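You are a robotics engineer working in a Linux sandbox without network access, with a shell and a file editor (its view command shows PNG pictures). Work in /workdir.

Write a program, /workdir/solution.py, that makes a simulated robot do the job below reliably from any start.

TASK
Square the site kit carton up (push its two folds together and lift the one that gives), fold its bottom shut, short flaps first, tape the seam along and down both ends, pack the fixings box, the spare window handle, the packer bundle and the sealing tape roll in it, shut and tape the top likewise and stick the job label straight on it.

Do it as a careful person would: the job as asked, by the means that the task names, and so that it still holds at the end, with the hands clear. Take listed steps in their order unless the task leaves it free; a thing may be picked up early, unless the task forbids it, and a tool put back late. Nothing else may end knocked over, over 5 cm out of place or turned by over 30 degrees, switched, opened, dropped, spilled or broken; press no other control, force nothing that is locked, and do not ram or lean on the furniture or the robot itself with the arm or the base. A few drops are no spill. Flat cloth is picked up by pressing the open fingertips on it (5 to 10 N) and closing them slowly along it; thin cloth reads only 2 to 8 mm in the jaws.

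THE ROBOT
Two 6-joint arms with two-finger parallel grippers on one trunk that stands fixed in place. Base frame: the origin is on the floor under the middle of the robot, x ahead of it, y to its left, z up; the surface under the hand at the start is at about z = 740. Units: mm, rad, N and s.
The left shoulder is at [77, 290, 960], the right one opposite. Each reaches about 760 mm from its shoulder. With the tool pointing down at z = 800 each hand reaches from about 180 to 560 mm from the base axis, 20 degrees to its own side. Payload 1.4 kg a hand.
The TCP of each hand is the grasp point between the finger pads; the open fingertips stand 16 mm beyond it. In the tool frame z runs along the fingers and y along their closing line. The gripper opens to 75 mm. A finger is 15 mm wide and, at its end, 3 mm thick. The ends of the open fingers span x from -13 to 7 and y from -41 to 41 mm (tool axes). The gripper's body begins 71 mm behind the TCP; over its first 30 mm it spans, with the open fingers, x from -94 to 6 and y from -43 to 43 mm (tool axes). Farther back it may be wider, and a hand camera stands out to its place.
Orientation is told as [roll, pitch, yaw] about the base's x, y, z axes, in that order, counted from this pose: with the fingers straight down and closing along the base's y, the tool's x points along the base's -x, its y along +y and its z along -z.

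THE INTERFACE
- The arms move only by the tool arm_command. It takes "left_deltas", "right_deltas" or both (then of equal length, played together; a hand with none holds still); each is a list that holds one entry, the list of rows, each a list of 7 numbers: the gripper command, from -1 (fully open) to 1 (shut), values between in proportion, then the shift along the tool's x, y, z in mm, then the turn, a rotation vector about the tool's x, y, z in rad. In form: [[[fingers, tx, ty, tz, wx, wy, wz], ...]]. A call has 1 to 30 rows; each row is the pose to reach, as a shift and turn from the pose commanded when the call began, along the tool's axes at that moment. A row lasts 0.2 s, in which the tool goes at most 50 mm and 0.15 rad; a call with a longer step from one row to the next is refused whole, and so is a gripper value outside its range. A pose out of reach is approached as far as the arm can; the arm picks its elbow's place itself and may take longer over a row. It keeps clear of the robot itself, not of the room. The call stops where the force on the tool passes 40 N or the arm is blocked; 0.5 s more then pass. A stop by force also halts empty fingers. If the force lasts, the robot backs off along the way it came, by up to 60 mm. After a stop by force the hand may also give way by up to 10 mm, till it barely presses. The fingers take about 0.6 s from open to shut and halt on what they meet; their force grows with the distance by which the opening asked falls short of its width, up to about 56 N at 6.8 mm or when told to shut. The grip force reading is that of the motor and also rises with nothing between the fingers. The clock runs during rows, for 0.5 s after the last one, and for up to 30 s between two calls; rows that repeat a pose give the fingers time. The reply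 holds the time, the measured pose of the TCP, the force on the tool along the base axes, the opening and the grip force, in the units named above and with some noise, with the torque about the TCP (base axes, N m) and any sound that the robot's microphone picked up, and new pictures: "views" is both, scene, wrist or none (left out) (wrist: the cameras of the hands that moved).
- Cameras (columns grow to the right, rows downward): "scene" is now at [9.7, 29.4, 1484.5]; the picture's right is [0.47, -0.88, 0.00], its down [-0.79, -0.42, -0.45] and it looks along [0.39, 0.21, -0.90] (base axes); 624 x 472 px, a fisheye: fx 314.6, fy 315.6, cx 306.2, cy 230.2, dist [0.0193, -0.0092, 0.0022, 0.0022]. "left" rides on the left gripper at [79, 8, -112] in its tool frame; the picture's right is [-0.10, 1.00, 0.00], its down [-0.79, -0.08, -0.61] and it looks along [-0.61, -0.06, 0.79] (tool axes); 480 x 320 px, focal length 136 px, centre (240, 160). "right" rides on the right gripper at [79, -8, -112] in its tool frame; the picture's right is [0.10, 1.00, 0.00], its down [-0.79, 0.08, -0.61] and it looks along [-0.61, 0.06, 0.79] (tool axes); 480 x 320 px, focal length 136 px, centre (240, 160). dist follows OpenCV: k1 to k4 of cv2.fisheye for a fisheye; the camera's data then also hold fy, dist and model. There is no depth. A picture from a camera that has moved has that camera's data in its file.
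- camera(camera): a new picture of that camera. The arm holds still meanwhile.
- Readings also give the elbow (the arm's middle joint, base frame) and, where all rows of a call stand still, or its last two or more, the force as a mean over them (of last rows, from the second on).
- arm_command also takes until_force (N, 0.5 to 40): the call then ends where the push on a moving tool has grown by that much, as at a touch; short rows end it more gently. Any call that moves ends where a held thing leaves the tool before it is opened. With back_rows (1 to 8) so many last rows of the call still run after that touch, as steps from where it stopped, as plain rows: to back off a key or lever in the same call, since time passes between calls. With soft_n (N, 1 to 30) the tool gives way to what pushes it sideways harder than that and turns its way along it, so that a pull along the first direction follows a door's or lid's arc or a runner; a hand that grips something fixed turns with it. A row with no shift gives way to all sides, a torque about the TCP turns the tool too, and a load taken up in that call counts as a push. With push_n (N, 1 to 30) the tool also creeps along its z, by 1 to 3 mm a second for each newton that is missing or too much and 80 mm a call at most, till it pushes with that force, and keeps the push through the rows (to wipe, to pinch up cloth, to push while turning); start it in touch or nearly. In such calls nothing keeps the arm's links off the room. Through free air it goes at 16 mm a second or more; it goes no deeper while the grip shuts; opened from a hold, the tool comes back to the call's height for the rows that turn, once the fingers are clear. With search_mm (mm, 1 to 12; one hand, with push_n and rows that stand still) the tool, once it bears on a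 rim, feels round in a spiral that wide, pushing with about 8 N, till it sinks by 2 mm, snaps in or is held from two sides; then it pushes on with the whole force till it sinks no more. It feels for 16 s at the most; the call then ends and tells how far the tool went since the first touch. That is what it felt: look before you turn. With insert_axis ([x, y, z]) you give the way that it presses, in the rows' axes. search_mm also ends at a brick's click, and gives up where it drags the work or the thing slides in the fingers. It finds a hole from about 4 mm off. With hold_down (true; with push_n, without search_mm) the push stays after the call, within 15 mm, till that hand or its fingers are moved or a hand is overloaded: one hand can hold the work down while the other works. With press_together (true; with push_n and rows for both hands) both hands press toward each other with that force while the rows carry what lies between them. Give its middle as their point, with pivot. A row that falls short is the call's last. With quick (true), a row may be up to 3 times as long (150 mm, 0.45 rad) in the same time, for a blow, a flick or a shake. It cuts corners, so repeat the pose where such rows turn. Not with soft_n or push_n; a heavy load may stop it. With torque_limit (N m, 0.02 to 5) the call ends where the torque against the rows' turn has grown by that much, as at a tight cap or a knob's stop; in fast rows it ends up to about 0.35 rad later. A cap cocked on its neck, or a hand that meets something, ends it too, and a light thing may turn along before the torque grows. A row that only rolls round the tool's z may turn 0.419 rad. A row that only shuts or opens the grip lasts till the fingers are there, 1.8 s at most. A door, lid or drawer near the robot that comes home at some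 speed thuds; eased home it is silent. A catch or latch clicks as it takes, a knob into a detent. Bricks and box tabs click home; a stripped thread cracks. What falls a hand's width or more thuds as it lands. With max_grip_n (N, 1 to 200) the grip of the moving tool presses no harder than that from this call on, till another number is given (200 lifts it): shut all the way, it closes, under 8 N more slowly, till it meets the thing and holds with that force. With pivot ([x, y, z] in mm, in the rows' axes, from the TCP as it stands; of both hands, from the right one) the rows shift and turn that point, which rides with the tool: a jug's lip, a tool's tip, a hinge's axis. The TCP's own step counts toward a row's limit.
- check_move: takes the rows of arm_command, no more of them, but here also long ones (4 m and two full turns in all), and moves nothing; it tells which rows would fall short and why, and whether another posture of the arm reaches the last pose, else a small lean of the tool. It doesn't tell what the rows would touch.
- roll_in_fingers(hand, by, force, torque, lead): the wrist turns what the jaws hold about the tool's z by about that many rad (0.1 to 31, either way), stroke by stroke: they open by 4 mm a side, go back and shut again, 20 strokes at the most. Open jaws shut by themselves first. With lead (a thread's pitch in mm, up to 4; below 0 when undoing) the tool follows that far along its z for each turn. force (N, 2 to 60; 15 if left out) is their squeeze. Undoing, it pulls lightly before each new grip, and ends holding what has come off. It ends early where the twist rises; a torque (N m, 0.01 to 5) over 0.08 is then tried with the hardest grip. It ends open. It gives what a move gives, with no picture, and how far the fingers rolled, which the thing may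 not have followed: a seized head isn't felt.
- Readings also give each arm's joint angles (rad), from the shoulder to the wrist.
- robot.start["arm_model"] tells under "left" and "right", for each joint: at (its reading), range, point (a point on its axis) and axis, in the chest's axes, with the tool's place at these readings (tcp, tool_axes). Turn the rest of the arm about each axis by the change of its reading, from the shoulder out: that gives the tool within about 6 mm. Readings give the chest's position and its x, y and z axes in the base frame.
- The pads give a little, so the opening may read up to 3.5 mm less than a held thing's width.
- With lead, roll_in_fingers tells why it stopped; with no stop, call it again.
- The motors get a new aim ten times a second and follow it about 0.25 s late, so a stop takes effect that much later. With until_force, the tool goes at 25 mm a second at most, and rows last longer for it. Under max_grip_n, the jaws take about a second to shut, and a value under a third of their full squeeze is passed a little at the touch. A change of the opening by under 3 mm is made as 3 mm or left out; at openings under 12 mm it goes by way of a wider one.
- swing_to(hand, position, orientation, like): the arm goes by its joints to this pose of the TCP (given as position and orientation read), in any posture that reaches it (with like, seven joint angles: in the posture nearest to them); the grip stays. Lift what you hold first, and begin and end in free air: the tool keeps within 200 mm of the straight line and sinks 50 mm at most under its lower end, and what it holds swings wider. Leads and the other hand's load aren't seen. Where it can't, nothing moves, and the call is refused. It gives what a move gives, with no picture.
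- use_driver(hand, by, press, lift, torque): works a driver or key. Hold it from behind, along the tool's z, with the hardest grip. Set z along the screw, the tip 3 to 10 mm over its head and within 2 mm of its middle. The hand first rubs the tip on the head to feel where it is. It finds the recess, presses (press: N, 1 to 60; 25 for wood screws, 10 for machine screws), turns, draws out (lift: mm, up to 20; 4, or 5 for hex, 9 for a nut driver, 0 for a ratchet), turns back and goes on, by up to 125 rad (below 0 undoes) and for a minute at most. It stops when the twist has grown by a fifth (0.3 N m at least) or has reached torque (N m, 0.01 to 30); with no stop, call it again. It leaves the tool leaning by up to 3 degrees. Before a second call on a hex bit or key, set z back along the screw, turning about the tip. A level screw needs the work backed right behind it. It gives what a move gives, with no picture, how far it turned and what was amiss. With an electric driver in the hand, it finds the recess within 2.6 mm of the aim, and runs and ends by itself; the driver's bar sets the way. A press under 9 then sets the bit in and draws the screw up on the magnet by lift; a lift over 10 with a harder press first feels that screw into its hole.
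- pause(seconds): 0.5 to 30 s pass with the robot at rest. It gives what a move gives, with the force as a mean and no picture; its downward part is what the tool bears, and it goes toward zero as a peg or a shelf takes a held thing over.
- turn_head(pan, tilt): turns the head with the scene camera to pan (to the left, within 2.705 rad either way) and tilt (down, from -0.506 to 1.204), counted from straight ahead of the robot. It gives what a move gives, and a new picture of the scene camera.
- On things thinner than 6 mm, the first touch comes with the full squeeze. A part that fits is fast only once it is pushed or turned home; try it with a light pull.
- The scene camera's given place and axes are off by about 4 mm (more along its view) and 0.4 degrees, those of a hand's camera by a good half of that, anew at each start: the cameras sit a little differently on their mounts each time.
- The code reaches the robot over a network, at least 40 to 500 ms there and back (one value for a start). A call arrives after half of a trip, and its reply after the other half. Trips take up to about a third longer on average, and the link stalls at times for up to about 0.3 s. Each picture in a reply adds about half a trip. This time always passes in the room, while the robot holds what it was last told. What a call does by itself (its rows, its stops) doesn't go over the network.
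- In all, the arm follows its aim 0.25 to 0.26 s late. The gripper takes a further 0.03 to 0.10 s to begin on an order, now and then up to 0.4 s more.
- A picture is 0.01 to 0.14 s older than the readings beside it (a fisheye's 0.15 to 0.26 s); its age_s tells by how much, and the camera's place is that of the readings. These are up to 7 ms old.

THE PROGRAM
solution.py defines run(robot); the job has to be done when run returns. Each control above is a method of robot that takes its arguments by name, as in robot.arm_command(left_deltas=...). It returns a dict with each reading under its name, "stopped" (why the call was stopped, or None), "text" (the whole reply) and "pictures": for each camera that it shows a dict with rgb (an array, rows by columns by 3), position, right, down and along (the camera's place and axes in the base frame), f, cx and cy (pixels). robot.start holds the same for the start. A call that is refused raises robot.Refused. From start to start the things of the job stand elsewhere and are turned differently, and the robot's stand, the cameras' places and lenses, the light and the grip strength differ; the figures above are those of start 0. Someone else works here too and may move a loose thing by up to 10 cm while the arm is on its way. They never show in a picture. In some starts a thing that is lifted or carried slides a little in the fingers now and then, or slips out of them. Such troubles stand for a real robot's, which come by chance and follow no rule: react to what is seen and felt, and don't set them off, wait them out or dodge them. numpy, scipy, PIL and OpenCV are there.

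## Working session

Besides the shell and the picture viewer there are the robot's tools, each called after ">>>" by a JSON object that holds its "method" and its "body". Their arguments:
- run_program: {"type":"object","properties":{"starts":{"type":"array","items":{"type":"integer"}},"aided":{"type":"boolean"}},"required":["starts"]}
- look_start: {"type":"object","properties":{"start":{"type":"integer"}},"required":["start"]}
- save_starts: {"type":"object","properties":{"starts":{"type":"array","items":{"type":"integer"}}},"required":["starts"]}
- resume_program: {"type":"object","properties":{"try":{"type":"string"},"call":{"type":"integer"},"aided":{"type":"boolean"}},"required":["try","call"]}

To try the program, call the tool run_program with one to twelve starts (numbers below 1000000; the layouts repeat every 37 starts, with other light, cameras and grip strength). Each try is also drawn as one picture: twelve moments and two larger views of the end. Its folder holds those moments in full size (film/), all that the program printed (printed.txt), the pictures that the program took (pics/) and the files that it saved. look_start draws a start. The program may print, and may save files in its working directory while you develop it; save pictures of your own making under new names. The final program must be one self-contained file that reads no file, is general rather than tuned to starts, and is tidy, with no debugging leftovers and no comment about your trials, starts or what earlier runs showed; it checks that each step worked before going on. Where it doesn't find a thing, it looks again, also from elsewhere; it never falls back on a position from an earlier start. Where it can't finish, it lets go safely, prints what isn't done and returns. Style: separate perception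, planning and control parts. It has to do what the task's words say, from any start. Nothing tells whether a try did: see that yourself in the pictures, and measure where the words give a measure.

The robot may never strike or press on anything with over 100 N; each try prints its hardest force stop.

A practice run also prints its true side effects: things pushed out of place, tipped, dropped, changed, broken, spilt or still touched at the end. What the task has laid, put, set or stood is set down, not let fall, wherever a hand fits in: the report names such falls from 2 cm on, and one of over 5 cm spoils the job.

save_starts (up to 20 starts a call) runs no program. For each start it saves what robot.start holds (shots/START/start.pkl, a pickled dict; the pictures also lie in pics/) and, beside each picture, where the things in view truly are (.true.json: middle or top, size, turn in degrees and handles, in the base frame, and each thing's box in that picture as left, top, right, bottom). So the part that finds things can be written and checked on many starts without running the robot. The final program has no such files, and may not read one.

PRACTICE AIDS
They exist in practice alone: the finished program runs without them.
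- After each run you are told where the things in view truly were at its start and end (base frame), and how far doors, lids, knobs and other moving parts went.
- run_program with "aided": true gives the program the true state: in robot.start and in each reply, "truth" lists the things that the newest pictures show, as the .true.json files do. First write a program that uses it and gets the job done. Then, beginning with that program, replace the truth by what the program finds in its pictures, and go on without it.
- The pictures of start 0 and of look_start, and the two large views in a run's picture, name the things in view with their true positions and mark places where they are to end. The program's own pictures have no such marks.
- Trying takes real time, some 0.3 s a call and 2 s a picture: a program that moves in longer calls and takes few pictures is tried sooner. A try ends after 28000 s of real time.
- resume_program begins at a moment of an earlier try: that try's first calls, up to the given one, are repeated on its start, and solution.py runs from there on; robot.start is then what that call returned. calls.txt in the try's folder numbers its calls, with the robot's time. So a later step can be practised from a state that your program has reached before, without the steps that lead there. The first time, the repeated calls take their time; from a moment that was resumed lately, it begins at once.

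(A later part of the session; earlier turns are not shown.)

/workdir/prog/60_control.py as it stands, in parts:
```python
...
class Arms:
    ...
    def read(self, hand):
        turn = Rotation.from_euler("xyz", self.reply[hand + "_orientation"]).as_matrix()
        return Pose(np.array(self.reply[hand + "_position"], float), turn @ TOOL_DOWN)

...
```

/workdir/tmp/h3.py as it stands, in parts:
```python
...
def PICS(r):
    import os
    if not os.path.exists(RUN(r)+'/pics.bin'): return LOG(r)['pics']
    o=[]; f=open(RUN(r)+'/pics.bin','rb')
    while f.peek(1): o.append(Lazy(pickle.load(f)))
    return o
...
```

```bash
cd /workdir && cat prog/50_plan.py
```

```text
# --------------------------------------------------------------------------------------
# Planning: free ways, places and grasps
# --------------------------------------------------------------------------------------

def boxes_of(things):
    return [box for thing in things for box in thing.boxes()]


def bench_top(leeway=0.0):
    return [block(BASE, (190, -1200, TABLE - 200), (1200, 1200, TABLE - leeway))]


def clearance(hand, q, on_tool, boxes, other_arm=None):
    balls = arm_balls(hand, q, on_tool)
    gaps = [gap_to_boxes(balls, boxes), gap_to_body(hand, balls)]
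    if other_arm is not None:
        gaps.append(gap_between_balls(balls, other_arm))
    return min(gaps)


def route(hand, start, goal, on_tool, boxes, other_arm, margin=30.0):
    """Joint angles to pass through on a free way from start to goal, or None."""
    def room(q):
        return clearance(hand, q, on_tool, boxes, other_arm)

    ends = [(q, room(q) - 3) for q in (start, goal)]

    def free(a, b):
        count = int(np.abs(b - a).max() / 0.05) + 2
        for t in sorted(np.linspace(0, 1, count), key=lambda t: abs(t - 0.5)):
            q = a + (b - a) * t
            if room(q) < min(margin, *(gap + 40 * np.abs(q - end).max() for end, gap in ends)):
                return False
        return True

    def drawn_back(q, up, back):
        p, R = forward(hand, q)
        return np.clip(inverse(hand, Pose(p + up * UP - back * R[:, 2], R)), *(LIMITS + (0.05, -0.05)).T)

    if free(start, goal):
        return [goal]
    trees = [[[end]] for end in (start, goal)]
    for tree, end in zip(trees, (start, goal)):
        for up, back in ((50, 0), (0, 50), (120, 0), (60, 80), (200, 40)):
            if free(end, drawn_back(end, up, back)):
                tree.append([end, drawn_back(end, up, back)])
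    for out, home in itertools.product(*trees):
        if free(out[-1], home[-1]):
            return out[1:] + home[::-1]
    chance = np.random.default_rng(0)
    for n in range(500):
        grown, other = trees[n % 2], trees[1 - n % 2]
        q = start + (goal - start) * chance.random() + chance.normal(size=6) * (0.25 + n / 800)
        way = min(grown, key=lambda way: np.linalg.norm(way[-1] - q))
        if joint_margin(q) > 0.05 and free(way[-1], q):
            grown.append(way + [q])
            for back in sorted(other, key=lambda way: np.linalg.norm(way[-1] - q))[:3]:
                if free(q, back[-1]):
                    out, home = (grown[-1], back) if n % 2 == 0 else (back, grown[-1])
                    return out[1:] + home[::-1]
    return None


def viewpoints(hand):
    """Poses above the bench, in postures like those of the work, for calibrating a hand."""
    s = SIDE[hand]
    return [Pose(np.array([x, y * s, z]), about_z(yaw * s) @ about_y(-pitch) @ about_x(-lean * s)
                 @ TOOL_DOWN @ about_z(roll * s))
            for x, y, z, yaw, pitch, lean, roll in ((370, 330, 930, -70, 0, 0, 0),
                                                    (330, 150, 940, -10, -10, 0, 0),
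                                                    (420, 60, 930, 10, 10, 45, -15),
                                                    (500, 130, 920, -20, 40, 0, -80),
                                                    (470, 200, 920, -10, 35, 0, 85))]


SHUT_HAND = hand_balls(0.0)


def merit(paths, boxes=(), on_tool=SHUT_HAND, room=25.0):
    """1 or more if the hands can follow their paths with ease, 0 or less if they can't."""
    postures, ease = [], math.inf
    for hand, path in paths.items():
        for aim in path:
            postures.append((hand, inverse(hand, aim.pose)))
            ease = min(ease, joint_margin(postures[-1][1]) / 0.15)
            if ease <= 0:
                return ease
    return min(ease, *(clearance(hand, q, on_tool, boxes) / room for hand, q in postures))


def choose(options, merits, enough=1.0):
    """The first option whose merits are all enough, else the one whose worst merit is best."""
    best = Choice(0.0, None)
    for option in options:
        worst = math.inf
        for value in merits(option):
            worst = min(worst, value)
            if worst <= best.merit:
                break
        if worst > best.merit:
            best = Choice(worst, option)
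        if best.merit >= enough:
            break
    return best


def first_good(choices, enough):
    return choose(choices, lambda choice: [choice.merit], enough).option or Choice(0.0, None)


def arms_apart(left, right):
    return min(gap_between_balls(*(arm_balls(hand, inverse(hand, aim.pose), SHUT_HAND)
                                   for hand, aim in zip(SIDE, aims))) for aims in zip(left, right))


def joined(*parts):
    return {hand: [aim for paths in parts for aim in paths.get(hand, ())] for hand in SIDE}


def carried(thing, grasp):
    """The balls of a thing as they ride on a tool that holds it."""
    return carried_by(seen_from(grasp, BASE), thing.moved(Spot(0, 0, 0)).balls() - (0, 0, TABLE, 0))


def squaring_paths(flat):
    def aim(hand, angle):
        return opening_up(hand, flat.frame, FLAT_FOLDS[hand] - 15 * SIDE[hand] * X * (angle == 0), angle)
    return both(aim, (0, 30, 60, 100, 120, 143))


def hold_path(hand, hold):
    return ([swinging(hand, hold, share) for share in (0.7, 0, 0.5, 1)]
            + [beside(hand, hold), beside(hand, hold, True)])


def fit_hold(hold, boxes):
    """The hold with the pitch that suits each hand best."""
    def merits(hand):
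        return lambda pitch: [merit({hand: hold_path(hand, hold._replace(pitches={hand: pitch}))},
                                    boxes, room=15)]

    pitches = {}
    for hand in SIDE:
        tried = (45, 30, 60, 15, 75) if hold.sweep else (65, 50, 80, 35, 95, 20, 110)
        pitches[hand] = choose(tried, merits(hand))
        if pitches[hand].option is None:
            return Choice(0.0, None)
    return Choice(min(choice.merit for choice in pitches.values()),
                  hold._replace(pitches={hand: choice.option for hand, choice in pitches.items()}))


def fit_flap_hold(carton, spot, boxes):
    def merits(hold):
        aims = [by_the_flap(hold, share) for share in (0, 1, 0.35, 0.65, 0.15, 0.5, 0.85)]
        yield 2 * merit({"left": aims + [by_the_flap(hold, 0, 55), by_the_flap(hold, 1, 60)]}, boxes)

    ways = [(1, slant) for slant in (0, 8, 16, 24, 30)] if carton.kind is LYING else [(1, 0), (-1, 0)]
    return choose((FlapHold(carton, spot, side, turn, slant) for side, slant in ways
                   for turn in (30, 15, 42, 0, 52)), merits)


def short_flap_paths(carton):
    return both(lambda hand, angle: on_short_flap(hand, carton, angle, gap=20 * (angle == 0)), (0, 70, OVERBEND[carton.kind]))


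def long_flap_paths(carton):
    return joined(both(lambda hand, angle: on_long_flap(hand, carton, angle, gap=25 * (angle < 30)), (20, 50, 90)),
                  {"left": [astride_seam(carton, 70), astride_seam(carton), beside_seam(carton)]})


def taping_paths(carton):
    end, top = TO_END + ROLLER_RADIUS, CARD + ROLLER_RADIUS
    return {"right": [with_roller(carton, (x, 0, z), slope) for x, z, slope in (
        (end + 25, top + 15, 85), (end + 25, top - 60, 88), (78, top, 84), (0, top, 60),
        (-55, top, 43), (-end - 20, top, 43), (-end, top - 60, 43), (-end, top - 60, 62))]}


def slope_at_side(carton):
    """The slope at which the gun can be set against the carton's right side, or None."""
    def merits(slope):
        yield merit({"right": [with_roller(carton, (80, -TO_SIDE - ROLLER[2] - gap, z), slope)
                               for gap, z in ((30, 45), (25, -25), (0, -25))]}) - 0.5

    return choose((85, 75, 65, 50), merits, 0.5).option


def label_paths(pinch, feeder):
    frame = label_frame(feeder)
    return {pinch.hand: [pinching(pinch, frame, *LABEL_PEEL[0], back=50)]
            + [pinching(pinch, frame, *way) for way in LABEL_PEEL[::3]]}


def laying_paths(pinch, carton):
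    target, other = compose(rim(carton), pinch.place), OTHER[pinch.hand]
    return {pinch.hand: [pinching(pinch, target, *LABEL_LAY[0]), pinching(pinch, target, *LABEL_LAY[-1]),
                         pinching(pinch, target, *LABEL_LAY[-1], back=55)],
            other: [on_label(other, carton, target, x, 40) for x in (48, -48)]}


Transfer = namedtuple("Transfer", "hand thing grasp target")
Drag = namedtuple("Drag", "presses thing spot")
Shift = namedtuple("Shift", "hold landed")
ACROSS, ASLANT = Spot(410, -20, -90), Spot(400, -20, -60)  # for the first flaps, and on the way there
ALONG = Spot(435, -40, -19)  # for the other flaps and for the tape
OVER_FLAPS = TABLE + TO_SHUT_FACE + TO_FLAP_EDGES + 20


def grip_paths(hand, frame, grasp, height):
    pose = compose(frame, grasp)
    return {hand: [Aim(pose), Aim(above(pose, height))]}


def packing_merits(carton):
    for kind in CONTENTS:
        hand, walls = hand_balls(GRIPS[kind].width + 6), open_walls(carton)
        yield choose(itertools.product(grasps(kind), berths(carton, kind)), lambda way: [
            merit(grip_paths("left", way[1], way[0], OVER_FLAPS - way[1].p[2]), walls, hand, 7)]).merit


def finger_room(thing):
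    grip = GRIPS[thing.kind]
    middle, half = np.array([grip.xs[0], grip.y, 0.0]), np.array([30, grip.width / 2 + 24, 1])
    return block(thing.frame, middle - half, middle + half)


def alike(thing):
    """The thing, turned in each way that it looks the same."""
    step = {ROUND: 20, EITHER_END: 180}.get(thing.kind.yaws, 360)
    return [thing.moved(thing.spot._replace(yaw=thing.spot.yaw + turn)) for turn in range(0, 360, step)]


class Planner:
    """Chooses places, holds and grasps among the things as they were last seen."""

    def __init__(self, bench, things):
        self.bench, self.things = bench, things
        self.front, self.left = bench.spot.x - BENCH_DEPTH / 2, bench.spot.y + BENCH_WIDTH / 2

    def obstacles(self, *but):
        return boxes_of(thing for name, thing in self.things.items() if name not in but)

    def around(self, *but):
        return self.obstacles(*but) + bench_top(8)

    def grid(self, xs, ys, yaws, first):
        spots = [Spot(*spot) for spot in itertools.product(xs, ys, yaws)]
        return sorted(spots, key=lambda spot: apart(spot, first) + 2 * abs(spot.yaw - first.yaw))

    def standing_room(self, thing, room=30.0, inside=95.0):
        """Merit of a place: well within the bench's edge and clear of the other things."""
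        own = thing.boxes()
        gaps = [gap_on_bench(a, b) for a in own for b in self.obstacles(thing.kind.name)
                if apart(a.centre, b.centre) < math.hypot(*a.half[:2]) + math.hypot(*b.half[:2]) + 2 * room]
        if thing.kind in CONTENTS:
            footing = 1 - overhang(self.bench, np.vstack([corners(box) for box in own])).max() / 10
        else:
            footing = ramp(-overhang(self.bench, np.mean([box.centre for box in own], axis=0)), 40, inside)
        return min(footing, min(gaps, default=2 * room) / room)

    def transfer(self, thing, targets, options, walls=None, hands=tuple(SIDE)):
        """How to take a thing, with one of some grasps, to one of some frames."""
        around = self.around(thing.kind.name)
        there = walls + self.around(thing.kind.name, "carton") if walls else around
        best, narrow = Choice(0.0, None), hand_balls(GRIPS[thing.kind].width + 6)
        for grasp, hand in itertools.product(options, hands):
            wide = hand_balls(jaws_for(thing.kind, grasp) - 2)
            pick = choose(alike(thing), lambda turned: [
                merit(grip_paths(hand, turned.frame, grasp, HOVER), around, wide, 8)])
            if pick.merit > best.merit:
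                place = choose(targets, lambda target: [merit(grip_paths(
                    hand, target, grasp, OVER_FLAPS - target.p[2] if walls else 45), there, narrow, 7)])
                if min(pick.merit, place.merit) > best.merit:
                    best = Choice(min(pick.merit, place.merit),
                                  Transfer(hand, pick.option, grasp, place.option))
            if best.merit >= 0.85:
                break
        return best

    def parking(self, thing, spots, suits=lambda parked: True, count=60):
        """A transfer to one of the first few spots that are free and that suit."""
        def free(parked):
            return (self.standing_room(parked, 14) >= 1 and all(
                gap_on_bench(finger_room(a), box) > 0 for other in others
                for a, b in ((parked, other), (other, parked)) if a.kind in GRIPS for box in b.boxes()))

        others = [other for other in self.things.values() if other.kind is not thing.kind]
        frames = (parked.frame for parked in map(thing.moved, spots) if free(parked) and suits(parked))
        return self.transfer(thing, list(itertools.islice(frames, count)), grasps(thing.kind, True))

    def facing_left_arm(self, xs, ys, turn=0.0):
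        return [Spot(x, y, bearing((x, y, 0) - shoulder("left")) / 2 + turn) for y in ys for x in xs]

    def store(self, thing):
        """Spots to the left of where the carton is worked on, from the bench's corner outwards."""
        spots = self.facing_left_arm(range(int(self.front) + 30, 590, 14), range(min(int(self.left) - 16, 400), 150, -7))
        return sorted((spot for spot in spots if not self.in_the_way(thing.moved(spot), 6)),
                      key=lambda spot: 0.6 * spot.x - spot.y)

    def in_the_way(self, thing, margin=0.0):
        nearest = min(solid.points[:, 1].min() for solid in thing.solids())
        return nearest < np.clip(self.left - 190, 130, 215) + margin

    def askew(self, thing):
        """How far the handle is turned from the only way round that it can be packed."""
        wanted, = self.facing_left_arm(thing.spot[:1], thing.spot[1:2])
        return wrap(thing.spot.yaw - wanted.yaw) if thing.kind is HANDLE else 0.0

    def clearing(self):
        """The next transfer or drag that makes room for the work, or None if there is none."""
        def away(thing):
            return apart(thing.spot, shoulder("left"))

        def ways():
            for thing in strays:
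                yield self.parking(thing, self.store(thing), count=120)
            for thing in (thing for thing in strays if away(thing) > 500 or abs(self.askew(thing)) > 85):
                spots = self.facing_left_arm(range(int(self.front) + 30, 480, 20), range(140, -41, -20),
                                             np.clip(self.askew(thing), -70, 70))
                yield self.parking(thing, spots, count=150)
                for aside in (40, 20, 0, -20, 60, -40) if away(thing) > 450 else ():
                    yield self.drag(thing, Spot(thing.spot.x - 110, thing.spot.y + aside, thing.spot.yaw))

        items = [self.things[kind.name] for kind in CONTENTS]
        strays = [thing for thing in items
                  if self.in_the_way(thing) or away(thing) > 570 or abs(self.askew(thing)) > 65]
        return first_good(ways(), 0.5).option

    def into_carton(self, thing):
        carton = self.things["carton"]
        return self.transfer(thing, berths(carton, thing.kind), grasps(thing.kind), open_walls(carton), ("left",))

    def packing(self, kind):
        """The transfer of a thing into the carton, or else to where it can be taken better."""
        thing = self.things[kind.name]
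        best = self.into_carton(thing)
        if best.merit < 0.35:
            spots = self.facing_left_arm(range(int(self.front) + 30, 500, 30),
                                         range(min(int(self.left) - 25, 400), 120, -30))
            nearer = self.parking(thing, spots, lambda parked: self.into_carton(parked).merit > best.merit + 0.2, 4)
            best = nearer if nearer.option else best
        return best.option_or("no way is found to pack the " + kind.name)

    def to_hand(self, gun):
        return merit(grip_paths("right", gun.frame, TAPING_GRASP, HOVER), self.around(GUN.name), hand_balls(47), 10)

    def gun_to_hand(self):
        """A transfer that lays the gun so that it can be taken for taping, even if it lands a little off."""
        def suits(gun):
            return all(self.to_hand(gun.moved(Spot(*np.add(gun.spot, off)))) >= 1
                       for off in ((0, 0, 0), (16, -20, 0), (8, -8, 6), (8, -8, -6)))

        spots = [Spot(x, y, bearing((x, y, 0) - shoulder("right")) + turn)
                 for x in range(int(self.front) + 50, 520, 25) for y in range(-700, -359, 25)
                 for turn in (75, 90, 105)]
        spots.sort(key=lambda spot: apart(spot, self.things[GUN.name].spot) + spot.y)
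        return self.parking(self.things[GUN.name], spots, suits, 25)

    def gun_home(self, home):
        """A transfer to the gun's own place, or as little short of it as the arm's reach demands."""
        gun, out = self.things[GUN.name], bearing(pose_of(home).p - shoulder("right"))
        turn = np.clip(wrap(out - home.yaw), -1, 1)
        spots = [Spot(*(pose_of(home).p - short * heading(out))[:2], home.yaw + 0.6 * short * turn)
                 for short in (0, 10, 20)]
        return self.transfer(gun, [pose_of(spot) for spot in spots], grasps(GUN, True), hands=("right",))

    def spot_for(self, thing, merits, spots):
        """Where the thing is now if that will do, else the first of the spots that suits well,
        even if the thing lands a little off it."""
        def robust(spot):
            yield from merits(thing.moved(spot))
            for off in ((7, 7, 3), (7, -7, -3), (-7, 0, 0)):
                yield from (value / 0.6 for value in merits(thing.moved(Spot(*np.add(spot, off)))))

        here = choose([thing], merits).merit
        if here >= 0.6:
            return thing.spot
        best = choose(spots, robust)
        if best.merit < 0.3:
            best = choose(spots, lambda spot: merits(thing.moved(spot)))
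        if here > 0 and (best.merit < 1.6 * here or near(best.option, thing.spot, 14, 5)):
            return thing.spot
        return best.option_or("no place suits the " + thing.kind.name)

    def carton_spots(self, yaws, first):
        xs = range(max(360, int(self.front) + 60), 520, 15)[:7]
        return self.grid(xs, range(-160, 161, 20), yaws, first)

    def squaring_spot(self, lying):
        """Where the carton can be squared, if it isn't yet, and then stood up."""
        def merits(there):
            if not is_square(there):
                ends = np.array([point(there.frame, *FLAT_FOLDS[hand] - 25 * SIDE[hand] * X) for hand in SIDE])
                yield -overhang(self.bench, ends).max() / 10
                yield merit(squaring_paths(there), boxes, room=15)
                yield self.standing_room(there._replace(angles=(125.0,)), 10)
            yield fit_flap_hold(there._replace(angles=(90.0,)), ASLANT, boxes).merit * (1 + 2 * is_square(there))
            if there is not lying:
                yield self.drag(lying, there.spot).merit

        boxes = self.obstacles("carton")
        xs = [x for x in range(360, 520, 20) if x >= self.front + 55][:6]
        yaws = [lying.spot.yaw + wrap(yaw - lying.spot.yaw) for yaw in (-70, -80, -90, -100)]
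        return self.spot_for(lying, merits, self.grid(xs, range(-200, 1, 25), yaws, lying.spot))

    def drag(self, thing, spot):
        """Which hands press where, and how pitched, to slide a thing to a spot."""
        def path(press):
            return [pressing_on(press, way[k], up) for k, up in ((0, 40), (0, 0), (2, 0), (4, 0), (4, 40))]

        def pressing(places):
            found = [choose((Press(hand, place, pitch, roll * SIDE[hand]) for pitch in (10, 22, 34, 45, 55, 62)
                             for roll in (1, -1)), lambda press: [merit({hand: path(press)}, boxes, room=12)])
                     for hand, place in places.items()]
            worst = min(choice.merit for choice in found)
            if worst > 0 and len(found) == 2:
                worst = min(worst, (arms_apart(*(path(choice.option) for choice in found)) - 25) / 10)
            return Choice(worst, Drag([choice.option for choice in found], thing, spot))

        boxes = self.obstacles(thing.kind.name)
        way = [between(thing.spot, spot, share) for share in np.linspace(0, 1, 5)]
        free = min(self.standing_room(thing.moved(step), 10) for step in way[1:])
        if free < min(self.standing_room(thing, 10), 0.5) - 0.1:
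            return Choice(0.0, None)
        return first_good(map(pressing, press_places(thing, spot)), 1.0)

    def shift(self, hold_to, landings, merits=lambda landed: ()):
        """The best of some ways for the carton to land, with the hold that takes it there."""
        def all_merits(landed):
            yield self.standing_room(landed)
            yield fit_hold(hold_to(landed.spot), boxes).merit
            yield from merits(landed)

        boxes = self.around("carton")
        best = choose(landings, all_merits)
        return best._replace(option=best.option and Shift(
            fit_hold(hold_to(best.option.spot), boxes).option, best.option))

    def stand_up(self, lying):
        """Stands the carton where its first flaps can be folded, or else on the way there."""
        def landing(wanted, merits):
            def all_merits(landed):
                yield from merits(landed)
                yield self.by_flap(lying, landed).merit

            spots = self.carton_spots((wanted.yaw, wanted.yaw + 10), wanted)[:120]
            return choose((Thing(UPSIDE_DOWN, spot, OPEN) for spot in spots), all_merits)

        ways = (ACROSS, self.short_flap_merits), (ASLANT, lambda landed: [self.standing_room(landed)])
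        best = first_good(itertools.starmap(landing, ways), 0.8)
        return self.by_flap(lying, best.option_or("no place is found to stand the carton"))

    def by_flap(self, carton, landed):
        best = fit_flap_hold(carton, landed.spot, self.obstacles("carton"))
        return best._replace(option=best.option and Shift(best.option, landed))

    def carry(self, carton, spot):
        """The first of one or two shifts that take the standing carton to a spot."""
        def straight(start):
            return self.shift(functools.partial(carrying, start, by_ends=False), [start.moved(spot)])

        if carton.kind is UPSIDE_DOWN and max(carton.angles[2:]) < 15:
            best = self.by_flap(carton, carton.moved(spot))
            if best.merit >= 0.5:
                return best
        best = straight(carton)
        halfway = between(carton.spot, spot, 0.5)
        by_ends = carton.spot.yaw < -50 and carton.kind is not ON_END
        if best.merit < 0.5:
            stops = self.carton_spots((-38, -46, -54) if by_ends else (halfway.yaw,), halfway)[:120]
            best = max(best, self.shift(functools.partial(carrying, carton, by_ends=by_ends),
                                        map(carton.moved, stops), lambda stop: [straight(stop).merit]),
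                       key=lambda choice: choice.merit)
        return best

    def short_flap_merits(self, carton):
        yield self.standing_room(carton, inside=68.0)
        yield merit(short_flap_paths(carton), self.around("carton"))

    def crease(self, carton, side):
        def merits(crease):
            ways = (0, 55), (0, 0), (CREASED, 0), (CREASE_REST, 55)
            yield merit({crease.hand: [creasing(crease, carton, *way) for way in ways]}, self.around("carton"))

        hands = ("right", "left")[::side]
        return choose((Crease(hand, side, turn) for turn in (20, 35, 50) for hand in hands), merits)

    def folding_spot(self, carton):
        def merits(there):
            yield from self.short_flap_merits(there)
            if there is not carton and carton.kind is UPSIDE_DOWN:
                yield self.by_flap(carton, there).merit

        if carton.kind is UPRIGHT:
            return self.spot_for(carton, merits, self.carton_spots((-14, -19, -24), ALONG))
        return self.spot_for(carton, merits, self.carton_spots((-80, -90, -98), ACROSS))

    def taping_spot(self, carton):
        gun = np.vstack([carried(Thing(GUN, carton.spot), TAPING_GRASP), hand_balls(GRIPS[GUN].width)])

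        def merits(carton):
            yield self.standing_room(carton, inside=80.0)
            yield merit(long_flap_paths(carton), self.around("carton"))
            yield from (self.crease(carton, side).merit for side in uncreased(carton))
            yield merit(taping_paths(carton), self.around("carton", GUN.name), gun, 18)

        return self.spot_for(carton, merits, self.carton_spots((-14, -19, -24, -30), ALONG))

    def packing_spot(self, carton):
        def merits(carton):
            yield self.standing_room(carton, 40, 62.0)
            yield from packing_merits(carton)

        return self.spot_for(carton, merits, self.carton_spots((-20,), carton.spot))

    def tipping_spot(self, carton, tipping):
        def merits(there):
            yield self.standing_room(there)
            yield fit_hold(tipping(there, there.spot), self.around("carton")).merit

        return self.spot_for(carton, merits, self.carton_spots((-12, 0), carton.spot))

    def tip_on_end(self, carton):
        def onward(on_end):
            yield fit_hold(tipping_upright(on_end, on_end.spot), self.around("carton")).merit

        spot = self.tipping_spot(carton, tipping_on_end)
        if spot != carton.spot:
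            return self.carry(carton, spot)
        spots = self.carton_spots((-12, 0), Spot(420, carton.spot.y / 2, -12))[:90]
        return self.shift(functools.partial(tipping_on_end, carton), (Thing(ON_END, spot) for spot in spots), onward)

    def tip_upright(self, carton):
        spots = self.carton_spots((-20, -10, 0), Spot(400, carton.spot.y, -20))[:90]
        best = self.shift(functools.partial(tipping_upright, carton), (Thing(UPRIGHT, spot, OPEN) for spot in spots))
        return best if best.merit > 0.25 else self.carry(carton, self.tipping_spot(carton, tipping_upright))

    def labelling(self, carton):
        feeder, fixed = self.things[FEEDER.name], self.around("carton")
        around = boxes_of([carton, self.things[LEAFLET.name]]) + bench_top(8)

        def merits(pinch):
            yield merit(laying_paths(pinch, carton), fixed, room=15)
            yield merit(label_paths(pinch, feeder), around, hand_balls(30), 15)

        return choose((Pinch(hand, turn, roll, place)
                       for turn in (0, -15, 15, -30, 30, -45, 45, -60, 60) for hand in SIDE
                       for roll in (1, -1) for place in LABEL_PLACES), merits)

    def labelling_spot(self, carton):
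        def merits(carton):
            yield self.standing_room(carton, 15)
            yield self.labelling(carton).merit

        return self.spot_for(carton, merits, self.carton_spots((-25, 0), carton.spot)[::3])
```

```bash
cd /workdir && cat prog/90_dev.py prog/95_exp.py build.sh n.sh tmp/v.py tmp/f.py; ls runs | tail -14; ls runs/081_start304
```

```text
import pickle, traceback, time
np.set_printoptions(precision=1, suppress=True, linewidth=170)
ALLKINDS={k:v for k,v in list(globals().items()) if isinstance(v,Kind)}
def plain(x):
    if isinstance(x,Kind): return ('#kind',[k for k,v in ALLKINDS.items() if v is x][0])
    if isinstance(x,tuple) and hasattr(x,'_fields'): return ('#nt',type(x).__name__,[plain(v) for v in x])
    if isinstance(x,Camera): return ('#cam',plain(x.pose),x.focal,x.centre,x.distortion)
    if isinstance(x,dict): return {k:plain(v) for k,v in x.items() if k not in ('pictures','robot','arms','eyes','skills','arm_model','text')}
    if isinstance(x,(list,tuple)): return type(x)(plain(v) for v in x)
    return x
def fancy(x):
    if isinstance(x,tuple) and len(x) and isinstance(x[0],str) and x[0][:1]=='#':
        if x[0]=='#kind': return ALLKINDS[x[1]]
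        if x[0]=='#cam': return Camera(fancy(x[1]),*x[2:])
        return globals()[x[1]](*[fancy(v) for v in x[2]])
    if isinstance(x,dict): return {k:fancy(v) for k,v in x.items()}
    if isinstance(x,(list,tuple)): return type(x)(fancy(v) for v in x)
    return x
class Spy:
    def __init__(s,robot): s.r=robot; s.start=robot.start; s.Refused=robot.Refused; s.n=0; s.T={}; s.calls=[]; s.pics=[]; s.notes=[]; s.job=None; s.raw=None
    def __getattr__(s,name):
        def call(**k):
            r=getattr(s.r,name)(**k); s.n+=1; s.raw=r
            for t in r.get('truth') or []: s.T[t['name'].replace('site kit carton ','')]=t
            if 'left_position' in r:
                import sys; f=sys._getframe(1); st=[]
                while f: st.append('%s:%d'%(f.f_code.co_name,f.f_lineno)); f=f.f_back
                s.calls.append(dict(told=s.job and plain(dict(s.job.arms.told)),n=s.n,name=name,stack=st[:8],reply=plain({a:b for a,b in r.items() if a!='truth'})))
            return r
        return call
SPY=None
def note(*a):
    SPY.notes.append('#%d '%SPY.n+' '.join('%.2f'%x if isinstance(x,float) else str(x) for x in a))
def say(*a): note(*a); print(SPY.notes[-1])
_take=Eyes.take
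def take(self,name):
    p,g=_take(self,name); j=SPY.job
    flush()
    SPY.pics.append(dict(n=SPY.n,cam=name,png=cv2.imencode('.png',np.asarray(SPY.raw['pictures'][name]['rgb'],np.uint8),[cv2.IMWRITE_PNG_COMPRESSION,1])[1],picture=p,given=plain(g),things=plain(j.things),bench=plain(j.bench),truth=SPY.raw.get('truth'),step=SPY.step,q={h:self.arms.joints(h) for h in SIDE},read=plain({h:self.arms.read(h) for h in SIDE}),cal=plain(self.arms.calibration)))
    return p,g
Eyes.take=take
def state(job): return plain(dict(job=vars(job),A=vars(job.arms),E=vars(job.eyes),n=SPY.n,T=SPY.T))
def flush():
    while SPY.pics:
        e=SPY.pics.pop()
        with open('pics.bin','ab') as f: pickle.dump(dict(e,picture=None,camera=plain(e['picture'].camera),balls=e['picture'].arms,tint=e['picture'].tint),f)
def dump():
    flush(); pickle.dump(dict(calls=SPY.calls,notes=SPY.notes),open('log.pkl','wb')); open('notes.txt','w').write('\n'.join(SPY.notes)+'\n')
def run(robot):
    global SPY
    SPY=Spy(robot); job=SPY.job=Job(SPY); at=None; SPY.step=''
    if RESUME:
        d=fancy(pickle.loads(RESUME)); vars(job).update(d['job']); vars(job.arms).update(d['A']); vars(job.eyes).update(d['E']); SPY.n=d['n']; SPY.T=d['T']; at=d['at']; job.eyes.bench=job.bench
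    try:
        for k,(name,step) in enumerate(dev_steps(job)):
            if at is not None and k<=at: continue
            SPY.step=name; t0=time.process_time(); job.attempt(step,TRIES); note('== %d %s'%(k,name),'cpu',time.process_time()-t0,'clock',job.arms.reply['clock'])
            try: pickle.dump(dict(state(job),at=k),open('ck_%d.pkl'%k,'wb'))
            except Exception as e: say('no checkpoint',repr(e))
            if STOP is not None and k>=STOP: break
        say('ended after',k,name)
    except Exception as e:
        say('FAILED in',k,name,repr(e)); note(traceback.format_exc()); print(traceback.format_exc().splitlines()[-3])
    finally: dump()
TRIES=4
def dev_steps(job): return job.steps()
_follow=Skills.follow
def follow(self,paths,step=6.0,stay=0):
    n=max(len(p) for p in paths.values())
    if SPY.step not in FILM or n<7 or n>15: return _follow(self,paths,step,stay)
    for k in range(0,n,2):
        m=_follow(self,{h:p[min(k,len(p)-1):k+2] for h,p in paths.items()},step,stay if k>=n-2 else 0)
        SPY.job.eyes.take('scene')
    return m
Skills.follow=follow
FILM=[]
_go=Taping.go
def go(self,*a,**k):
    r=_go(self,*a,**k)
    SPY.k=SPY.k+1 if 'k' in vars(SPY) else 1
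    if SNAP and SPY.k%SNAP==0: SPY.job.eyes.take('scene')
    return r
Taping.go=go
SNAP=6

_bend=Skills.bend_flaps
def bend(self,on_flap,*a):
    f=self.follow; k=[0]
    def fo(*a,**kw):
        r=f(*a,**kw); k[0]+=1
        if BSNAP and k[0]%BSNAP==0: SPY.job.eyes.take('scene')
        return r
    self.follow=fo
    try: return _bend(self,on_flap,*a)
    finally: del self.follow
Skills.bend_flaps=bend
BSNAP=3
#!/bin/sh
# build.sh final | build.sh dev [STOP [RUN CK]]
if [ "$1" = final ]; then cat prog/[0-8]*.py > solution.py; exit; fi
python3 - "$@" <<'P' > tmp/res.py
import sys,glob,pickle
print('STOP=%s'%(sys.argv[2] if len(sys.argv)>2 else None))
if len(sys.argv)>4:
    r=sorted(glob.glob('runs/%s*'%sys.argv[3]))[-1]; b=open(r+'/ck_%s.pkl'%sys.argv[4],'rb').read()
    print('RESUME=%r'%b); print(r,'call',pickle.loads(b)['n'],file=sys.stderr)
else: print('RESUME=None')
P
cat prog/[0-9]*.py tmp/res.py > solution.py; python3 -m py_compile solution.py
#!/bin/sh
# n.sh RUN [grep -v pattern]: the notes
cat $(ls -d /workdir/runs/$1* | tail -1)/notes.txt | grep -v "${2:- look }" | sed 's/array//g; s/\.0\([],]\)/\1/g; s/[{}'"'"']//g; s/  */ /g' | grep '^#' | cut -c1-${3:-150}
exec(open('/workdir/tmp/h3.py').read())
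# v.py RUN sel [cols scale crop]
r=sys.argv[1]; P=PICS(r); sel=eval('P[%s]'%sys.argv[2]) if ':' in sys.argv[2] else [e for e in P if str(e['n']) in sys.argv[2].split(',')]
cols=int(sys.argv[3]) if len(sys.argv)>3 else 4; S=float(sys.argv[4]) if len(sys.argv)>4 else 1.2
x0,y0,x1,y1=map(int,(sys.argv[5] if len(sys.argv)>5 else '170,90,450,330').split(','))
ims=[]
for e in sel:
    T=TT(e); c=T.get('site kit carton')
    print(e['n'],e['cam'][0],c and (c['centre'],c['yaw'],c.get('tilt')),' '.join('%s=%s'%(''.join(w[0] for w in k.split()),t['now']) for k,t in T.items() if 'now' in t))
    im=e['rgb'][y0:y1,x0:x1] if e['cam']=='scene' else cv2.resize(e['rgb'],(x1-x0,(x1-x0)*2//3),interpolation=cv2.INTER_AREA)
    ims.append(text(cv2.resize(np.ascontiguousarray(im),None,fx=S,fy=S,interpolation=cv2.INTER_CUBIC),str(e['n'])))
save(ims,cols)
exec(open('/workdir/tmp/h3.py').read())
for c in LOG(sys.argv[1])['calls']:
    if int(sys.argv[2])<=c['n']<=int(sys.argv[3]) and c['name']!='camera':
        r=c['reply']; print(c['n'],*[np.round(r[h+k],d).tolist() if d else [int(v) for v in np.round(r[h+k])] for h in (sys.argv[4:] or SIDE) for k,d in (('_position',0),('_force',0))],r.get('heard') or '')
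080_start255
080_start256
081_start299
081_start300
081_start302
081_start304
081_start305
081_start306
081_start308
081_start310
081_start311
081_start318
081_start325
081_start327
calls.txt
ck_0.pkl
ck_1.pkl
ck_10.pkl
ck_11.pkl
ck_12.pkl
ck_13.pkl
ck_2.pkl
ck_3.pkl
ck_4.pkl
ck_5.pkl
ck_6.pkl
ck_7.pkl
ck_8.pkl
ck_9.pkl
film
film.png
log.pkl
notes.txt
pics
pics.bin
printed.txt
solution.py
```

```bash
cd /workdir && ./n.sh 081_start304 ' look \|follow\|find\|tape ' 170 | awk -F'[# ]' '$2>=480 && $2<=720' | head -80
```

```text
#480 taped 1.00 1.00 [90. 90. 89.9 89.8]
#481 shift 0.99 [375 80 -12] (0, left: 65, right: 65)
#486 confirm carton [-0.2 -0. -0. ] [90. 90. 89.9 89.5] 0.85 150
#487 spread -4.73
#488 spread 0.74
#489 spread -5.65
#494 shift 0.97 [405 60 -12] (60, left: 30, right: 75)
#498 confirm carton [-0. -0. -0.] [90. 90. 90.1 89.2] 0.83 151
#499 spread -5.06
#500 spread -5.50
#501 spread -5.55
#506 shift 1.09 [405 60 -20] (60, left: 30, right: 30)
#509 confirm carton [ 0. -0.8 -0.8] [] 0.53 137
#509 scores 0.86097574 0.8658975
#510 spread -3.55
#511 spread -5.11
#512 spread -6.23
#517 == 7 turn it upright cpu 4.12 clock 1257.30
#522 confirm fixings box left [-2.4 -3.5 0. ] 0.99 60
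#529 grip fixings box 49.40 [-0.7 0.2 -0.3]
#534 confirm carton [ 0.2 0. -0.1] [-0.4 -0.1 2.7 -0.5] 0.88 104
#540 set 49.40 [-3.1 1.4 2. ]
#542 == 8 pack the fixings box cpu 1.15 clock 1308.20
#548 confirm window handle left [-3.5 -1.6 -0.9] 0.85 104
#555 grip window handle 15.60 [ 0.1 -0.1 -0.7]
#559 confirm carton [ 0.1 0.1 -0.2] [ 0.1 -0.1 2. -0.6] 0.94 105
#567 caught [ 2. -2.6 26.8]
#576 caught [ 7.1 0.4 24.8]
#585 set 15.60 [-1.8 11.3 12.9]
#587 == 9 pack the window handle cpu 1.46 clock 1413.00
#593 confirm packer bundle left [-4.3 -4. -0.5] 0.88 57
#600 grip packer bundle 28.10 [ 0.5 -0.8 -1.2]
#605 confirm carton [ 0. 0.1 -0. ] [ 0. 0.7 2.7 -1. ] 0.98 112
#613 caught [ 1.1 -2.2 16.8]
#621 TROUBLE stopped in row 6 (left hand): the arm was blocked (hand on something outside); the commanded pose is now the measured one
#629 set 28.10 [-3. -0.7 -0.6]
#637 confirm packer bundle left [-5.1 -4.1 -0.8] 0.88 56
#644 grip packer bundle 28.10 [-0.2 0.3 -1.1]
#649 confirm carton [-0.3 -0.1 0.1] [ 0.4 1.1 2.1 -1.8] 0.83 92
#657 set 28.10 [ 2.3 -3.4 13.8]
#659 == 10 pack the packer bundle cpu 2.44 clock 1562.90
#684 confirm carton [2.1 2.6 0.4] [ 0.2 1.2 1.5 -0.8] 0.46 97
#684 scores 0.65554905 0.7033742
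#692 set 52.80 [ 4.2 -0.9 -0.6]
#697 shift 1.12 [405 60 -24] (0, left: 65, right: 65)
#702 confirm carton [ 0.1 0.2 -0.2] [ 0.4 1.2 1.9 -0. ] 0.60 138
#702 scores 0.82659185 0.82659185
#703 spread -6.10
#704 spread -6.40
#705 spread -5.64
#710 shift 1.14 [405 60 -24] (0, left: 65, right: 80)
#713 confirm carton [-0. -0. -0.2] [ 0.4 1.5 1.7 -1.3] 0.80 139
#714 spread -5.08
#715 spread -5.60
#716 spread -5.62
```

```bash
cd /workdir && cat tmp/h3.py; python3 - <<'E'
exec(open('/workdir/tmp/h3.py').read())
print([(e['n'],e['cam'][0]) for e in PICS('081_start304') if 520<e['n']<700])
E
```

```text
exec(open('/workdir/tmp/h2.py').read())
_s=open('/workdir/prog/90_dev.py').read(); exec(_s[:_s.index('class Spy')])
def note(*a): pass
say=print
def RUN(r): return sorted(glob.glob('/workdir/runs/%s*'%r))[-1]
class Lazy(dict):
    def __missing__(s,k): return cv2.imdecode(s['png'],1) if k=='rgb' else None
def PICS(r):
    import os
    if not os.path.exists(RUN(r)+'/pics.bin'): return LOG(r)['pics']
    o=[]; f=open(RUN(r)+'/pics.bin','rb')
    while f.peek(1): o.append(Lazy(pickle.load(f)))
    return o
def P3(e):
    p=Picture(e['rgb'],fancy(e['camera']),e['balls'],e['tint'],fancy(e['bench'])); return p
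def TT(e): return {t['name'].replace('site kit carton ',''):t for t in e['truth'] or []}
def CK(r,k): return fancy(pickle.load(open(RUN(r)+'/ck_%d.pkl'%k,'rb')))
[(522, 'l'), (534, 's'), (544, 's'), (545, 's'), (548, 'l'), (559, 's'), (589, 's'), (590, 's'), (593, 'l'), (605, 's'), (633, 's'), (634, 's'), (637, 'l'), (649, 's'), (662, 's'), (664, 's'), (666, 's'), (668, 's'), (669, 's'), (672, 'l'), (684, 's'), (697, 's')]
```

```bash
cd /workdir && python3 tmp/v.py 081_start304 534,544,559,589,605,633,649,662,668,684,697 4 1.6 150,90,400,300; grep -n "^ *6[0-9][0-9]" runs/081_start304/calls.txt | head -3; cat runs/081_start304/printed.txt | cut -c1-200 | head -30
```

```text
534 s None 
544 s None 
559 s None 
589 s None 
605 s None 
633 s None 
649 s None 
662 s None 
668 s None 
684 s None 
697 s None 
600:600 1438.0 s arm_command
601:601 1439.4 s arm_command
602:602 1441.1 s arm_command
#461 TROUBLE the right hand falls short (the arm would meet the robot's body)
#621 TROUBLE stopped in row 6 (left hand): the arm was blocked (hand on something outside); the commanded pose is now the measured one
#921 TROUBLE the right hand feels nothing where it should
#1045 TROUBLE the right hand falls short (the arm would meet the robot's body)
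#1169 TROUBLE the right hand falls short (the arm would meet the robot's body)
#1258 TROUBLE the right hand feels nothing where it should
#1258 FAILED in 14 tape the top Trouble('the right hand feels nothing where it should')
  File "solution.py", line 2884, in attempt
```

View /workdir/tmp/m.png

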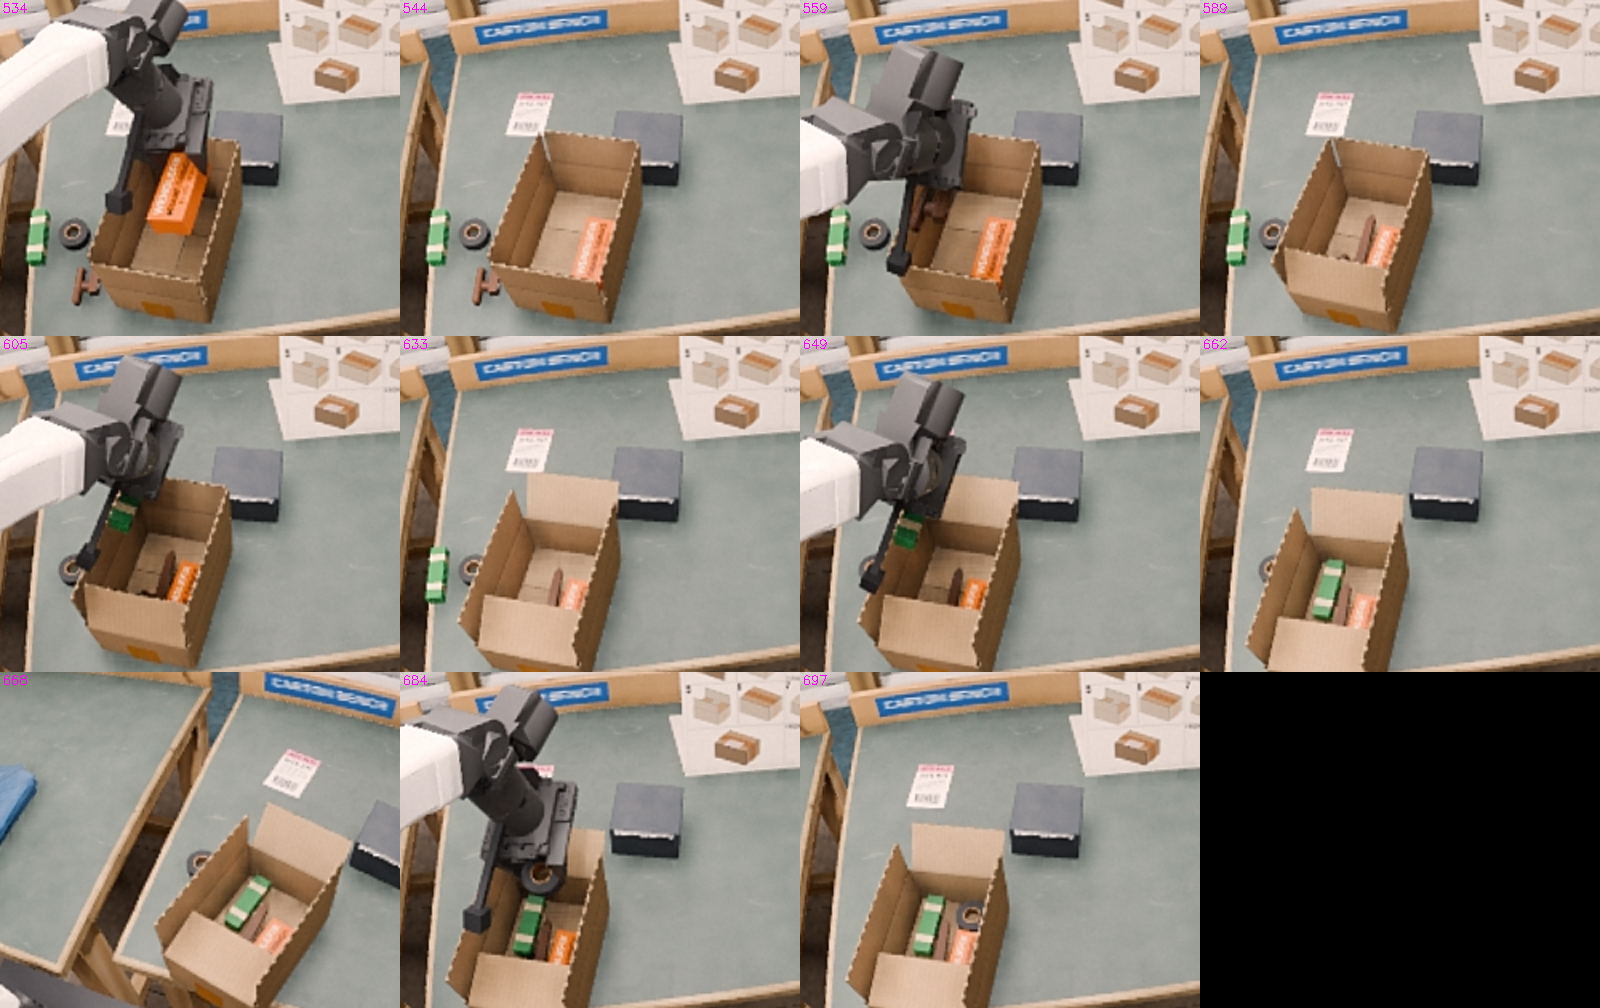

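```bash
cd /workdir && python3 - <<'E'
exec(open('/workdir/tmp/h3.py').read())
P=[e for e in PICS('081_start304') if e['cam']=='scene']
print([(e['n']) for e in P if e['n']<540])
E
./n.sh 081_start304 'follow\|find\|tape ' 250 | grep ' look ' | awk 'NR%4==1' | head -12; python3 tmp/v.py 081_start304 3,480,486,498,509,534 3 1.5 130,70,480,330
```

```text
[4, 5, 30, 54, 77, 100, 124, 125, 131, 142, 145, 158, 159, 160, 164, 179, 180, 183, 198, 202, 206, 210, 214, 218, 222, 228, 229, 233, 248, 251, 267, 270, 282, 286, 290, 294, 298, 305, 306, 307, 330, 331, 335, 344, 361, 364, 392, 399, 408, 417, 420, 427, 443, 450, 457, 479, 480, 481, 486, 494, 498, 506, 509, 517, 518, 519, 534]
#30 look [(leaf, [818, -362, 0]), (cart, [397, -273, -67]), (tape, [505, -673, 34]), (labe, [549, -64, -12]), (fixi, [409, -69, -3]), (wind, [451, 66, 94]), (pack, [593, 91, -109]), (seal, [361, 85, 0])]
#124 look [(leaf, [818, -362, 0]), (cart, [397, -273, -67]), (tape, [505, -673, 34]), (labe, [549, -64, -12]), (fixi, [331, 295, -1]), (wind, [334, 227, -10]), (pack, [458, 314, -1]), (seal, [459, 243, -4])]
#159 look [(leaf, [818, -362, 0]), (cart, [359, -111, -79]), (tape, [505, -673, 34]), (labe, [550, -63, -13]), (fixi, [331, 295, -1]), (wind, [334, 227, -10]), (pack, [458, 314, -1]), (seal, [459, 243, -4])]
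#198 look [(leaf, [818, -362, 0]), (cart, [374, -20, -90]), (tape, [505, -673, 34]), (labe, [550, -63, -12]), (fixi, [331, 295, -1]), (wind, [334, 227, -10]), (pack, [458, 314, -1]), (seal, [459, 243, -4])]
#267 look [(leaf, [818, -362, 0]), (cart, [354, -159, -18]), (tape, [505, -673, 34]), (labe, [549, -63, -12]), (fixi, [331, 295, -1]), (wind, [334, 227, -10]), (pack, [458, 314, -1]), (seal, [459, 243, -4])]
#330 look [(leaf, [818, -362, 0]), (cart, [351, -167, -17]), (tape, [376, -687, 20]), (labe, [549, -64, -12]), (fixi, [331, 295, -1]), (wind, [334, 227, -10]), (pack, [458, 314, -1]), (seal, [459, 243, -4])]
#481 look [(leaf, [818, -362, 0]), (cart, [377, -168, -14]), (labe, [549, -63, -12]), (fixi, [331, 295, -1]), (wind, [334, 227, -10]), (pack, [458, 314, -1]), (seal, [459, 243, -4]), (tape, [371, -687, 21])]
#518 look [(leaf, [818, -362, 0]), (cart, [403, 62, -19]), (labe, [609, -77, 168]), (fixi, [331, 295, -1]), (wind, [334, 227, -10]), (pack, [458, 314, -1]), (seal, [459, 243, -4]), (tape, [371, -687, 21])]
#589 look [(leaf, [818, -362, 0]), (cart, [391, 82, -21]), (labe, [609, -77, 168]), (pack, [457, 314, -1]), (seal, [459, 243, -4]), (tape, [371, -687, 21])]
#664 look [(leaf, [818, -362, 0]), (cart, [372, 108, -16]), (labe, [609, -76, 168]), (seal, [459, 243, -4]), (tape, [371, -687, 21])]
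#721 look [(leaf, [818, -362, 0]), (cart, [404, 62, -24]), (labe, [609, -77, 168]), (tape, [371, -687, 21])]
#793 look [(leaf, [818, -362, 0]), (cart, [420, 101, -19]), (labe, [609, -78, 168]), (tape, [371, -687, 21])]
480 s None 
486 s None 
498 s None 
509 s None 
534 s None 
```

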